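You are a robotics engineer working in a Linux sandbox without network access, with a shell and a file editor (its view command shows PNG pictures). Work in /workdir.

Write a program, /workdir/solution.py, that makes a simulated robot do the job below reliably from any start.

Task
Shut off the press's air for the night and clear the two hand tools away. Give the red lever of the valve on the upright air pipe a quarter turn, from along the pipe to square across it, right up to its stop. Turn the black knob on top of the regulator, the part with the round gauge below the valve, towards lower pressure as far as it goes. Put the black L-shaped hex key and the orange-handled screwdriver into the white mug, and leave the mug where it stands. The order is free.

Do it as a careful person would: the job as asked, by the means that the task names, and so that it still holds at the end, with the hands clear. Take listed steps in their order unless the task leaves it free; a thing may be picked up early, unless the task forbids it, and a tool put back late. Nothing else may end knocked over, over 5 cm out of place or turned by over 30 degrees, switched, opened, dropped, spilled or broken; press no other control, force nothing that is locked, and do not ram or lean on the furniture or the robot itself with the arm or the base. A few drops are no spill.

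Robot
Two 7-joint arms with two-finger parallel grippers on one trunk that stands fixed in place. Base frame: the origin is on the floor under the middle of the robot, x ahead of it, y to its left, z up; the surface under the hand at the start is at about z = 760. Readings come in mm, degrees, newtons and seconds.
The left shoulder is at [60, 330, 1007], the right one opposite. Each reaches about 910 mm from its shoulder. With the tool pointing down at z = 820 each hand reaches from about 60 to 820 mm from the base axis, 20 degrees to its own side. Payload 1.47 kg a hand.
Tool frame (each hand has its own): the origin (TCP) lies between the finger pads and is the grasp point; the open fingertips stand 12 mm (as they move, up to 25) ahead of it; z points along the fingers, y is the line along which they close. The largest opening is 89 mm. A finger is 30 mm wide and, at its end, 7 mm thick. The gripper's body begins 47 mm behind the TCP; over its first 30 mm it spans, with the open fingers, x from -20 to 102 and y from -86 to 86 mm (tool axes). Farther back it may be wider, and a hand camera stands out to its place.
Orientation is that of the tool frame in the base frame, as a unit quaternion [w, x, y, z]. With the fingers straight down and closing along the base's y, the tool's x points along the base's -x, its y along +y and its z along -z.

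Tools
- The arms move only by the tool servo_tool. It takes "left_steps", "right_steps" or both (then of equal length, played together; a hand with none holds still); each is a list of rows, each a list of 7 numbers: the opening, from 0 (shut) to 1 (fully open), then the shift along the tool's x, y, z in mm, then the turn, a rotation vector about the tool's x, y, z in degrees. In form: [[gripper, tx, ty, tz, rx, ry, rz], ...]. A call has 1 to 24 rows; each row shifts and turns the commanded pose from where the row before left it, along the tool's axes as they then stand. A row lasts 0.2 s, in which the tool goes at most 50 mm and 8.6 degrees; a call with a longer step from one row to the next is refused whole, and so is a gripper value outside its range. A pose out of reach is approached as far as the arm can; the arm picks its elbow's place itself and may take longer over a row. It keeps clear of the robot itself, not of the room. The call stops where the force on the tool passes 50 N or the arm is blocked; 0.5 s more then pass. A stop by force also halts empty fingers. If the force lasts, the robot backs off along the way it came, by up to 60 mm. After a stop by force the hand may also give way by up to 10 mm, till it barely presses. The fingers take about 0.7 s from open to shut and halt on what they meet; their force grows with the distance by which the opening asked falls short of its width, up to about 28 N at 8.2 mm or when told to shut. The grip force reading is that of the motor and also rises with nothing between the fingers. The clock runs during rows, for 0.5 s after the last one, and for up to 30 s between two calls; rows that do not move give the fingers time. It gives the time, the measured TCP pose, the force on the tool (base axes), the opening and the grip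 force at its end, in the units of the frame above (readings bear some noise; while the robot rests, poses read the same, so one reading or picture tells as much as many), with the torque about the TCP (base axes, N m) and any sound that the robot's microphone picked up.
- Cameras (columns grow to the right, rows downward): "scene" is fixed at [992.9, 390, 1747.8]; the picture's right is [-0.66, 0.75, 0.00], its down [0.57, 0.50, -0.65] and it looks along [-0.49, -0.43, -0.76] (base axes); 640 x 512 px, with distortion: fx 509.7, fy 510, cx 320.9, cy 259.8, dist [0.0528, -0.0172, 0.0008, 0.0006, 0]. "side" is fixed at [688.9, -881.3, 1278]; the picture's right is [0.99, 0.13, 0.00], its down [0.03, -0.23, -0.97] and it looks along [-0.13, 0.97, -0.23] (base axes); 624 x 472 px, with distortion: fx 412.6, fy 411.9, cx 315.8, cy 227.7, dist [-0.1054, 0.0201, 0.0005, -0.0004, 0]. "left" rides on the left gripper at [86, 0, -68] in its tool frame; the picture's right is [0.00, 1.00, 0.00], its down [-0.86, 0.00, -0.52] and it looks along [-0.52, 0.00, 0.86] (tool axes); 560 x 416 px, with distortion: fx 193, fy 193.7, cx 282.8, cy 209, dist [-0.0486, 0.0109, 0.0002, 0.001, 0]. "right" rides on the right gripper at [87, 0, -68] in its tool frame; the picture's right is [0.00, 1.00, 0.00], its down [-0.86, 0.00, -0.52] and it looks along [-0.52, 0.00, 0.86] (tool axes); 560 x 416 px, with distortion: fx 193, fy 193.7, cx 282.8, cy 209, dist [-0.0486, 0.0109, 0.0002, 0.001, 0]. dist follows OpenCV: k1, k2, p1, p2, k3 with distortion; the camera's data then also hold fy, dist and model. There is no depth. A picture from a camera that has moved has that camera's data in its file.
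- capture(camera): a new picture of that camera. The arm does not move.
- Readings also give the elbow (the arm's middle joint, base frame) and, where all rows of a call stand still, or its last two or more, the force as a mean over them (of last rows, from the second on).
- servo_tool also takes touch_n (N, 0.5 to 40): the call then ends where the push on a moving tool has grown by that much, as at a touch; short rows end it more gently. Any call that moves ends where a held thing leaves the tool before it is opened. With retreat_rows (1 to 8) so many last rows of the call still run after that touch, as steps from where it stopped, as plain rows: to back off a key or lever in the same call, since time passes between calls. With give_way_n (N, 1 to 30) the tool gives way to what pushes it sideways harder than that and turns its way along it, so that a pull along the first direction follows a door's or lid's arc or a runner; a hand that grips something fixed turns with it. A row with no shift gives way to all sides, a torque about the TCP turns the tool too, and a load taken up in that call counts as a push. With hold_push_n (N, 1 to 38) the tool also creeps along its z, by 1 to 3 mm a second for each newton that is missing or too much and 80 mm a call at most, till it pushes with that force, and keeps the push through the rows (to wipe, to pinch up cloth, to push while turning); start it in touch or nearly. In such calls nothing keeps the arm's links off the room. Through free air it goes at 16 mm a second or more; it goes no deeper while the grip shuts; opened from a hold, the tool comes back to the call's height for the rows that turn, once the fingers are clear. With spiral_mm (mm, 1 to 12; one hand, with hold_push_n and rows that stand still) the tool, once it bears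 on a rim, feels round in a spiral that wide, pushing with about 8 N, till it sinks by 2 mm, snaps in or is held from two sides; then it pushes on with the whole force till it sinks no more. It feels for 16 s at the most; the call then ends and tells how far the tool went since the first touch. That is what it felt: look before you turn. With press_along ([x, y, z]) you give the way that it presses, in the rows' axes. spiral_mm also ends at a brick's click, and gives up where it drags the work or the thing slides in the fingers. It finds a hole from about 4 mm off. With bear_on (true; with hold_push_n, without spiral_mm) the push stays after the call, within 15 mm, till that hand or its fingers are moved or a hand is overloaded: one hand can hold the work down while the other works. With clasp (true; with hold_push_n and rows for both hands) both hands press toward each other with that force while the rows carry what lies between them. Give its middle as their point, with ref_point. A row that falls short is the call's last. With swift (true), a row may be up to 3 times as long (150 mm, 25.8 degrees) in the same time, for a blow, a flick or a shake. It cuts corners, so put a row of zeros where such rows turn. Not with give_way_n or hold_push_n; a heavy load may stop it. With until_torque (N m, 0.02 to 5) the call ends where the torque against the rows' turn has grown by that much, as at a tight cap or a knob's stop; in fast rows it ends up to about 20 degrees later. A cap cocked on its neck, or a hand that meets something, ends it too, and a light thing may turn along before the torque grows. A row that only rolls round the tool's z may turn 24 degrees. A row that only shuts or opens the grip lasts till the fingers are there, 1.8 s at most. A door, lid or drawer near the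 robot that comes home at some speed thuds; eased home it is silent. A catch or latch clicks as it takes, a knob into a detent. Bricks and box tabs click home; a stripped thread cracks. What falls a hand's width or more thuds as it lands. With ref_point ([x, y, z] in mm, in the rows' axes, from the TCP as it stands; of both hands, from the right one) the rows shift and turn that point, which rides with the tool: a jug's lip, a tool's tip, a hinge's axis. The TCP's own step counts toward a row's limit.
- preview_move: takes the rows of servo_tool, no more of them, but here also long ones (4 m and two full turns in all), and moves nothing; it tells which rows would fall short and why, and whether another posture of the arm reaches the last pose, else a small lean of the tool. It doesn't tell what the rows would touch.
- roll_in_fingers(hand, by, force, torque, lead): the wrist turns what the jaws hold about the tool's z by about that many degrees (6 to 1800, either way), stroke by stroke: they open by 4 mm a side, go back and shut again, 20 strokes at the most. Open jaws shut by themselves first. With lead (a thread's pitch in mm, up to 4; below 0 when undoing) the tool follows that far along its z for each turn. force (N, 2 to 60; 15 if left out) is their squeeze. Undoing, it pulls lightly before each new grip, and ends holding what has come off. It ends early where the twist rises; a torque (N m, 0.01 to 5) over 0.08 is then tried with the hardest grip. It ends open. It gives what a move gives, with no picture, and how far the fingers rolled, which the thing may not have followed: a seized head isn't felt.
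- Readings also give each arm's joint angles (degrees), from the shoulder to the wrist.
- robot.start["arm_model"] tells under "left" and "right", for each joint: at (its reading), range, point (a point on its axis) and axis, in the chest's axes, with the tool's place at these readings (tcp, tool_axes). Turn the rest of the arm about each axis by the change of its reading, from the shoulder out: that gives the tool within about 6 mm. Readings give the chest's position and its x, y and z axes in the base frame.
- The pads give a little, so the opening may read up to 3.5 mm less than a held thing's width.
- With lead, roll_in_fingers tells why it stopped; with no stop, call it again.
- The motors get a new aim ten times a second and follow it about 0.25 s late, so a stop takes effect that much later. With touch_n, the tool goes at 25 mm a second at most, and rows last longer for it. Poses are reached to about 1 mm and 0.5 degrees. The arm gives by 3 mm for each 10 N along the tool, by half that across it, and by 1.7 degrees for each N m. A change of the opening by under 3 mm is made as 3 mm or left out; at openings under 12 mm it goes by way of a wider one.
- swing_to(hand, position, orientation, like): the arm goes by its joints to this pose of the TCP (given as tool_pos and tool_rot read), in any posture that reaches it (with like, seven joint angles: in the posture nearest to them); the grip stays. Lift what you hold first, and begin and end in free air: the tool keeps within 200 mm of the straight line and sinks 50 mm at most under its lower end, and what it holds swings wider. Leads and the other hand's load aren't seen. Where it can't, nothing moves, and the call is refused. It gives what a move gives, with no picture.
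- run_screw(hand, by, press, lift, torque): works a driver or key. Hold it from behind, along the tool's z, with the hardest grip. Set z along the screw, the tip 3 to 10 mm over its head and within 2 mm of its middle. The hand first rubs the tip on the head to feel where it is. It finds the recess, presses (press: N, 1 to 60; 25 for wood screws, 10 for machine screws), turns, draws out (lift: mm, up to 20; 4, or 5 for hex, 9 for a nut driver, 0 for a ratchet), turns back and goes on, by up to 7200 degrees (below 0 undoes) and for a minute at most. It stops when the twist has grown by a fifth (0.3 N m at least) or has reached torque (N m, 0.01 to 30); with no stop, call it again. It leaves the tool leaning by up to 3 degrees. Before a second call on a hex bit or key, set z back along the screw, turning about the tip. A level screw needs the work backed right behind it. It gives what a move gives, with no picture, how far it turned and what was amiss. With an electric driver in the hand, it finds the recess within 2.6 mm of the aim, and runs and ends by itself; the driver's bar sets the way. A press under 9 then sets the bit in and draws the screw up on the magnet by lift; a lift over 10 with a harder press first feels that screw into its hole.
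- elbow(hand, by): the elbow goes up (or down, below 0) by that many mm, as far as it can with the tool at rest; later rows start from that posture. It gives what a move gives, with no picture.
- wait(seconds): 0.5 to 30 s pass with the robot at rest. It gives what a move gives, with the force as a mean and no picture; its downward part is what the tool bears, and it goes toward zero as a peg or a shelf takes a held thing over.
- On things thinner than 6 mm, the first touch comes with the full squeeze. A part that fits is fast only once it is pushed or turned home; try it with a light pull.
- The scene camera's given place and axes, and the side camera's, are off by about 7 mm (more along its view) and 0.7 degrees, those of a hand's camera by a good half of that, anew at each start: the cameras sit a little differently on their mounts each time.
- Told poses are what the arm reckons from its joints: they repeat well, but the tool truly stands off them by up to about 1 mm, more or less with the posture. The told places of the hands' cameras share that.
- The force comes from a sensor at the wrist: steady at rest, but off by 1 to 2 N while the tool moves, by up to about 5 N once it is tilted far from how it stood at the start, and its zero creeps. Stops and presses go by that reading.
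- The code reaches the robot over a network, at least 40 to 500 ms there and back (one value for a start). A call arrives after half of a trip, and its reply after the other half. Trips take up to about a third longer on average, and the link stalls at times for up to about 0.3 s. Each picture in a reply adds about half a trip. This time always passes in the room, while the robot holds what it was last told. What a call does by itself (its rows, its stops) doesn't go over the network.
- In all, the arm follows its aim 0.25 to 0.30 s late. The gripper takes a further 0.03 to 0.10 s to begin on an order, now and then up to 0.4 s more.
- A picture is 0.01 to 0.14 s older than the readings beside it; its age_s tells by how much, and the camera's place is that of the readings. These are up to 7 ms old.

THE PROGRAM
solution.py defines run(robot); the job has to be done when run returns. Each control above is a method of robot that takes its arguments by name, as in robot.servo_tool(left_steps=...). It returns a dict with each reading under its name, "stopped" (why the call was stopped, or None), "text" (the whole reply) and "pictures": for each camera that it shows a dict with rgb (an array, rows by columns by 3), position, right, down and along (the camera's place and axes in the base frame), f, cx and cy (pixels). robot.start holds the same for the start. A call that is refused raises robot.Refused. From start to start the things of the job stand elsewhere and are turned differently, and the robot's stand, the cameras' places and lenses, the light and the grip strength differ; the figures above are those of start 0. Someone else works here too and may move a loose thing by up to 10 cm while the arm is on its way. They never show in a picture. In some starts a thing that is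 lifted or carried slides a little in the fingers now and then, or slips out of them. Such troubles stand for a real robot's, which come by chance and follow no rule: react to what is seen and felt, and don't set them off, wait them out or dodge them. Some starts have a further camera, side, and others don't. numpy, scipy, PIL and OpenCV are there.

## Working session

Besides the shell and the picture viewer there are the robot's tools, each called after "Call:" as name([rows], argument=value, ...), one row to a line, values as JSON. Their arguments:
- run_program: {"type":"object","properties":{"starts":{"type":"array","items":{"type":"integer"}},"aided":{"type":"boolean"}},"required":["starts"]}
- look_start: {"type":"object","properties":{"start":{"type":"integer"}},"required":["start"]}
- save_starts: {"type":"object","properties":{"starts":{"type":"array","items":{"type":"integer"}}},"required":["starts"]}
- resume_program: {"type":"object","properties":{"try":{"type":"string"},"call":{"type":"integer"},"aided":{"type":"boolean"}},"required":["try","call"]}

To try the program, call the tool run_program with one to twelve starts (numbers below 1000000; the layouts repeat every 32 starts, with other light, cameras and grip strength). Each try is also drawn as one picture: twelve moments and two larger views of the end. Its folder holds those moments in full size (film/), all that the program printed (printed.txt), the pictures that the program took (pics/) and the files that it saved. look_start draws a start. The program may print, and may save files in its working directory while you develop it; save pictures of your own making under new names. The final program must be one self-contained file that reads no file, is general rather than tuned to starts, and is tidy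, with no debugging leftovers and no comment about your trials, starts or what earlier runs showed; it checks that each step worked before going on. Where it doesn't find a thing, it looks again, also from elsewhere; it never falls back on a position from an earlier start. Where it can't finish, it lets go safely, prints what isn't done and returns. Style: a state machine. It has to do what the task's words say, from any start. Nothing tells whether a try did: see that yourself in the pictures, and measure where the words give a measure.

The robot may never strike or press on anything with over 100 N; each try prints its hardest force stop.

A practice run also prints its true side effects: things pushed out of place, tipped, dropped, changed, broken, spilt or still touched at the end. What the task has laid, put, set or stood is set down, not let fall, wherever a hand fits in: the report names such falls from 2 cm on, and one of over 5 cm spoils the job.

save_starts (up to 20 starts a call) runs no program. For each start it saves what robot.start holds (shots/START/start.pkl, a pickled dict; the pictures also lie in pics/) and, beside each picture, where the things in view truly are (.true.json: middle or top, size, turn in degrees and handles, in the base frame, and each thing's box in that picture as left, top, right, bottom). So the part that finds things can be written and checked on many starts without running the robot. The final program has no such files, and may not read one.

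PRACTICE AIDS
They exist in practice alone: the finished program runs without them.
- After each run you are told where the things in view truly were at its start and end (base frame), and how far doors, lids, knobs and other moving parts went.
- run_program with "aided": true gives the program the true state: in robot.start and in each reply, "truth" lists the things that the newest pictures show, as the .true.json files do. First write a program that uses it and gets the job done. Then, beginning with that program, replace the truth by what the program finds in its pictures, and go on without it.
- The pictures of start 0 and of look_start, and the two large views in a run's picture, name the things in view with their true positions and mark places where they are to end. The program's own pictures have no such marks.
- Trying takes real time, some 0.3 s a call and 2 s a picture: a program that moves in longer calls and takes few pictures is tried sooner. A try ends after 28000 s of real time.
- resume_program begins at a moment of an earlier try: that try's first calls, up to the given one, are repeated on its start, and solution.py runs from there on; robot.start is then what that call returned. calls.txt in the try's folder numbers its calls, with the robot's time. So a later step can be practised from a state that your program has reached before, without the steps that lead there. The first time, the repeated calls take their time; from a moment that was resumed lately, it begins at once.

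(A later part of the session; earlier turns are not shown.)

```bash
cd /workdir; cat src/c_world.py src/d_plan.py
```

```text
# ---------------------------------------------------------------- things and obstacles

@dataclass
class HandTool:
    """A tool's shape in its own frame; x runs towards the end that goes into the mug first."""
    name: str
    balls: np.ndarray        # centre and radius of balls that wrap it
    height: float            # of its origin over the bench as it lies
    droop: float             # of its x axis as it lies
    foot: np.ndarray         # middle of the end that goes in first
    thickness: float         # where it is held
    opening: float           # of the fingers before they take it


KEY = HandTool("hex key", np.vstack([chain((-45, 0, 0, 2.8), (45, 0, 0, 2.8), 13),
                                     chain((45, 8, 0, 2.8), (45, 31, 0, 2.8), 4)]),
               2.5, 0.0, np.array([47.5, 15.5, 0.0]), 5.0, 24.0)
DRIVER = HandTool("screwdriver", np.vstack([chain((-86, 0, 0, 17), (-53, 0, 0, 16.5), 4),
                                            chain((-38, 0, 0, 15), (-10, 0, 0, 13), 3),
                                            chain((8, 0, 0, 3), (99, 0, 0, 3), 10)]),
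                  13.0, 2.2, np.array([102.0, 0.0, 0.0]), 32.0, 56.0)


def lying(tool, x, y, yaw, flipped=False):
    return np.array([x, y, BENCH + tool.height]), turn(Z, yaw) @ turn(Y, tool.droop) @ turn(X, 180 * flipped)


def standing(x, y, yaw):
    return np.array([x, y, 0.0]), turn(Z, yaw)


def box(pose, low, high):
    middle, half = (np.array(high) + low) / 2, (np.array(high) - low) / 2

    def distance(points):
        over = np.abs(into(pose, points) - middle) - half
        return np.linalg.norm(np.maximum(over, 0), axis=-1) + np.minimum(over.max(-1), 0)
    return distance


def tube(centre, outer, bottom, top, inner=None):
    inner = -outer if inner is None else inner

    def distance(points):
        radius = np.hypot(points[..., 0] - centre[0], points[..., 1] - centre[1])
        aside = np.maximum(radius - outer, inner - radius)
        beyond = np.maximum(points[..., 2] - top, bottom - points[..., 2])
        return np.hypot(np.maximum(aside, 0), np.maximum(beyond, 0)) + np.minimum(np.maximum(aside, beyond), 0)
    return distance


def heap(centres, radii):
    def distance(points):
        square = (points ** 2).sum(-1)[..., None] - 2 * points @ centres.T + (centres ** 2).sum(-1)
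        return (np.sqrt(np.maximum(square, 0)) - radii).min(-1)
    return distance


def lever_pose(fitting, angle):
    """The lever's frame: origin at the pivot, z along the lever."""
    return out_of(fitting, PIVOT), fitting[1] @ turn(-X, angle)


def fixed_equipment(fitting):
    """The air fitting and the equipment that it serves, by name."""
    def at(x, y):
        return out_of(fitting, (x, y, 0))
    bends = [(0, -125, 933), (-5, -175, 922), (-12, -200, 880), (-22, -220, 835), (-32, -250, 810), (-35, -300, 805)]
    hose = np.vstack([chain(a, b, 5) for a, b in zip(bends, bends[1:])])
    return [("pipe", tube(at(0, 0), 12.5, 920, 3000)),
            ("pipe", tube(at(0, 0), 20, 1088, 1160)),
            ("pipe", box(fitting, (-13, -75, 920), (13, 0, 946))),
            ("stand", box(fitting, (-33, -33, BENCH), (33, 33, BENCH + 7))),
            ("stand", box(fitting, (10, -20, BENCH), (24, 20, 1055))),
            ("stand", box(fitting, (-18, -21, 975), (24, 21, 995))),
            ("regulator", box(fitting, (-44, -118, 908), (23, -72, KNOB[2]))),
            ("regulator", tube(at(*KNOB[:2]), 18, 835, 910)),
            ("knob", tube(at(*KNOB[:2]), KNOB_RADIUS, KNOB[2], KNOB[2] + KNOB_HEIGHT)),
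            ("hose", heap(out_of(fitting, hose), 6.0)),
            ("press", box(fitting, (-72, -1400, 798), (15, -299, 836))),
            ("press", box(fitting, (-85, -1400, BENCH), (60, -375, 836))),
            ("press", box(fitting, (-65, -1400, BENCH), (15, -465, 885))),
            ("rods", box(fitting, (-245, -1100, BENCH), (-70, -380, 800))),
            ("rods", box(fitting, (-372, -1100, BENCH), (-245, -437, 800)))]


@dataclass
class World:
    """What has been seen so far."""
    fitting: tuple = None
    lever: float = 0.0
    mug: np.ndarray = None
    on_bench: dict = field(default_factory=dict)     # a tool's name: its pose
    in_mug: set = field(default_factory=set)

    def obstacles(self):
        robot = standing(0, 0, 0)
        found = [("bench", lambda points: points[..., 2] - BENCH),
                 ("robot", tube((-30, 0), 55, 0, 1600)),
                 ("robot", box(robot, (-130, -170, 1470), (70, 170, 1700))),
                 ("robot", tube((60, 330), 62, 0, 1060)), ("robot", tube((60, -330), 62, 0, 1060))]
        if self.fitting is not None:
            found += fixed_equipment(self.fitting)
            found.append(("lever", box(lever_pose(self.fitting, self.lever), (-4, -9, -12), (4, 9, SLEEVE[1]))))
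        if self.mug is not None:
            found.append(("mug", tube(self.mug, MUG_OUTER, BENCH, MUG_RIM, MUG_INNER)))
            found.append(("mug", tube(self.mug, 76, BENCH + 20, MUG_RIM - 10, MUG_OUTER)))
            if DRIVER.name in self.in_mug:
                found.append(("mug", tube(self.mug, 105, MUG_RIM, MUG_RIM + 100)))
        for tool in (KEY, DRIVER):
            if tool.name in self.on_bench:
                found.append((tool.name, heap(out_of(self.on_bench[tool.name], tool.balls[:, :3]), tool.balls[:, 3])))
        return found


# ---------------------------------------------------------------- planning

@dataclass
class Option:
    """One way to do a piece of work: the tool's poses, joined by straight moves."""
    poses: list
    cost: float = 0.0
    load: np.ndarray = None      # balls of what is carried, in the tool's frame
    detail: object = None


@dataclass
class Work:
    """Options that share their number of poses and what the fingers do on the way to each."""
    options: list
    widths: list
    hardest: int = 0             # the pose that is hardest to reach
    touches: tuple = ()          # what the fingers may touch
    carrying: range = range(0)   # the poses that are reached with the load
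    slack: float = 0.0           # taken off the usual clearances


@dataclass
class Route:
    hand: str
    option: Option
    joints: np.ndarray           # the posture at each pose
    cost: float


class Planner:
    LINK_GAP, PALM_GAP, FINGER_GAP, SWING_GAP = 16.0, 7.0, 3.0, 22.0

    def __init__(self, start, world):
        self.arms = {hand: Arm(start, hand) for hand in HANDS}
        self.world = world
        self.rng = np.random.default_rng(1)

    def surroundings(self, hand, other_joints):
        other = self.arms[HANDS[hand == "left"]]
        in_tool = np.vstack([PALM_BALLS[-11:], (0, 55, -35, 40), (0, -55, -35, 40), (0, 0, -5, 40)])
        centres = other.balls(np.array([other_joints], float), in_tool[:, :3])[0]
        radii = np.r_[LINK_BALLS[:, 4], in_tool[:, 3]] + 15
        return self.world.obstacles() + [("other arm", heap(centres, radii))]

    def room(self, hand, q, width, obstacles, touches=(), load=None, gap=None):
        """For each posture, by how much the nearest part keeps more than its clearance."""
        parts = [PALM_BALLS, finger_balls(width), np.zeros((0, 4)) if load is None else load]
        in_tool = np.vstack(parts)
        centres = self.arms[hand].balls(q, in_tool[:, :3])
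        gaps = np.repeat([self.LINK_GAP, self.PALM_GAP, self.FINGER_GAP, self.FINGER_GAP],
                         [len(LINK_BALLS)] + [len(part) for part in parts])
        radii = np.r_[LINK_BALLS[:, 4], in_tool[:, 3]] + (gaps if gap is None else gap)
        least = np.full(len(q), np.inf)
        for name, distance in obstacles:
            span = slice(UPPER_ARM if name == "robot" else 0,
                         len(LINK_BALLS) + len(PALM_BALLS) if name in touches else None)
            least = np.minimum(least, (distance(centres[:, span]) - radii[span]).min(1))
        return least

    def trace(self, arm, q, first, last):
        """The postures that straight moves lead through, and which of the moves can be made."""
        shift = last[0] - first[0]
        spin = rotvec(first[1].transpose(0, 2, 1) @ last[1])
        count = int(np.ceil(max(1, np.linalg.norm(shift, axis=1).max() / 22,
                                np.degrees(np.linalg.norm(spin, axis=1).max()) / 8)))
        postures, fine = [q], np.ones(len(q), bool)
        for part in np.arange(1, count + 1) / count:
            q, missing = arm.settle(q, first[0] + part * shift,
                                    first[1] @ Rotation.from_rotvec(part * spin).as_matrix(), 3, 1e-4)
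            fine &= (missing < 1) & arm.easy(q) & (np.abs(q - postures[-1]).max(1) < 28)
            postures.append(q)
        return np.stack(postures, 1), fine

    def routes(self, hand, work, joints, from_here, tries):
        """The options that the arm can follow, cheapest first, with the postures of each leg."""
        arm = self.arms[hand]
        points = np.array([[pose[0] for pose in option.poses] for option in work.options])
        turns = np.array([[pose[1] for pose in option.poses] for option in work.options])
        which = np.flatnonzero(np.linalg.norm(points - arm.shoulder, axis=2).max(1) < 907)
        if not len(which):
            return
        count = points.shape[1]
        if from_here:
            q = np.tile(joints, (len(which), 1))
            order = [(k - 1, k) for k in range(count)]
            tcp, R = arm.pose(joints)
            points = np.concatenate([points, np.broadcast_to(tcp, (len(points), 1, 3))], 1)
            turns = np.concatenate([turns, np.broadcast_to(R, (len(points), 1, 3, 3))], 1)
            reached, legs = {-1: q}, {}
        else:
            which = np.repeat(which, tries)
            goal = points[which, work.hardest], turns[which, work.hardest]
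            q, _ = arm.settle(arm.guesses(goal[0], self.rng), *goal, 22, 2e-2)
            q, missing = arm.settle(q, *goal, 8, 1e-4)
            fine = (missing < 0.5) & arm.easy(q)
            which, reached, legs = which[fine], {work.hardest: q[fine]}, {}
            order = [(k + 1, k) for k in range(work.hardest - 1, -1, -1)]
            order += [(k - 1, k) for k in range(work.hardest + 1, count)]
        for a, b in order:
            if not len(which):
                return
            leg, fine = self.trace(arm, reached[a], (points[which, a], turns[which, a]),
                                   (points[which, b], turns[which, b]))
            reached[b], legs[max(a, b)] = leg[:, -1], leg
            which = which[fine]
            reached, legs = ({k: q[fine] for k, q in kept.items()} for kept in (reached, legs))
        if not len(which):
            return
        postures = np.stack([reached[k] for k in range(count)], 1)
        elbow = arm.forward(postures[:, work.hardest])[2][:, 3]
        cost = (np.array([work.options[i].cost for i in which])
                + sum(np.abs(np.diff(leg, axis=1)).max(2).sum(1) for leg in legs.values()) / 100
                + np.abs(postures[:, 0] - joints).max(1) / 150
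                + np.maximum(0, 1250 - elbow[:, 2]) / 150
                + np.maximum(0, np.abs(postures[..., ::2]).max((1, 2)) - 120) / 30
                + np.maximum(0, 45 - postures[..., 3].min(1)) / 15)
        for i in np.argsort(cost):
            yield Route(hand, work.options[which[i]], postures[i], cost[i]), {k: leg[i] for k, leg in legs.items()}

    def plan(self, hand, work, joints, other_joints, from_here=False, tries=6, patience=250):
        """The cheapest route that keeps clear of everything, or None."""
        obstacles = self.surroundings(hand, other_joints)
        best, cleared = None, 0
        for route, legs in itertools.islice(self.routes(hand, work, joints, from_here, tries), patience):
            if best and (route.cost > best.cost or cleared > 12):
                break
            least = np.inf
            if not from_here:
                least = self.room(hand, route.joints[:1], work.widths[0], obstacles, gap=self.SWING_GAP)[0]
            for k in sorted(legs, key=lambda k: abs(k - work.hardest)):
                if least < 0:
                    break
                load = route.option.load if k in work.carrying else None
                room = self.room(hand, legs[k], work.widths[k], obstacles, work.touches, load)
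                least = min(least, room.min() + work.slack)
            if least >= 0:
                cleared += 1
                route.cost += max(0, 8 - least) / 8
                if best is None or route.cost < best.cost:
                    best = route
        return best

    def swing_path(self, hand, first, last, width, other_joints):
        """Postures to swing through from the first to the last, or None."""
        arm, obstacles = self.arms[hand], self.surroundings(hand, other_joints)
        least = min(0, self.room(hand, np.array([first, last]), width, obstacles, gap=self.SWING_GAP).min()) - 1

        def clear(a, b):
            q = chain(a, b, int(np.abs(b - a).max() / 3) + 2)
            return all(self.room(hand, part, width, obstacles, gap=self.SWING_GAP).min() >= least
                       for part in (q[::6], q))

        if clear(first, last):
            return [last]
        vias = np.vstack([(first + last) / 2 + self.rng.normal(0, 22, (60, 7)),
                          first + self.rng.normal(0, 20, (50, 7)), last + self.rng.normal(0, 20, (50, 7)),
                          arm.parked + self.rng.normal(0, 30, (40, 7))])
        vias = vias[arm.easy(vias) & (self.room(hand, vias, width, obstacles, gap=2 * self.SWING_GAP) > 0)]
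        vias = sorted(vias, key=lambda q: np.linalg.norm(q - first) + np.linalg.norm(q - last))
        leaving, arriving = [], []
        for via in vias:
            leaves, arrives = clear(first, via), clear(via, last)
            if leaves and arrives:
                return [via, last]
            leaving += [via] * leaves
            arriving += [via] * arrives
        for a, b in itertools.product(leaving[:12], arriving[:12]):
            if clear(a, b):
                return [a, b, last]
        return None
```

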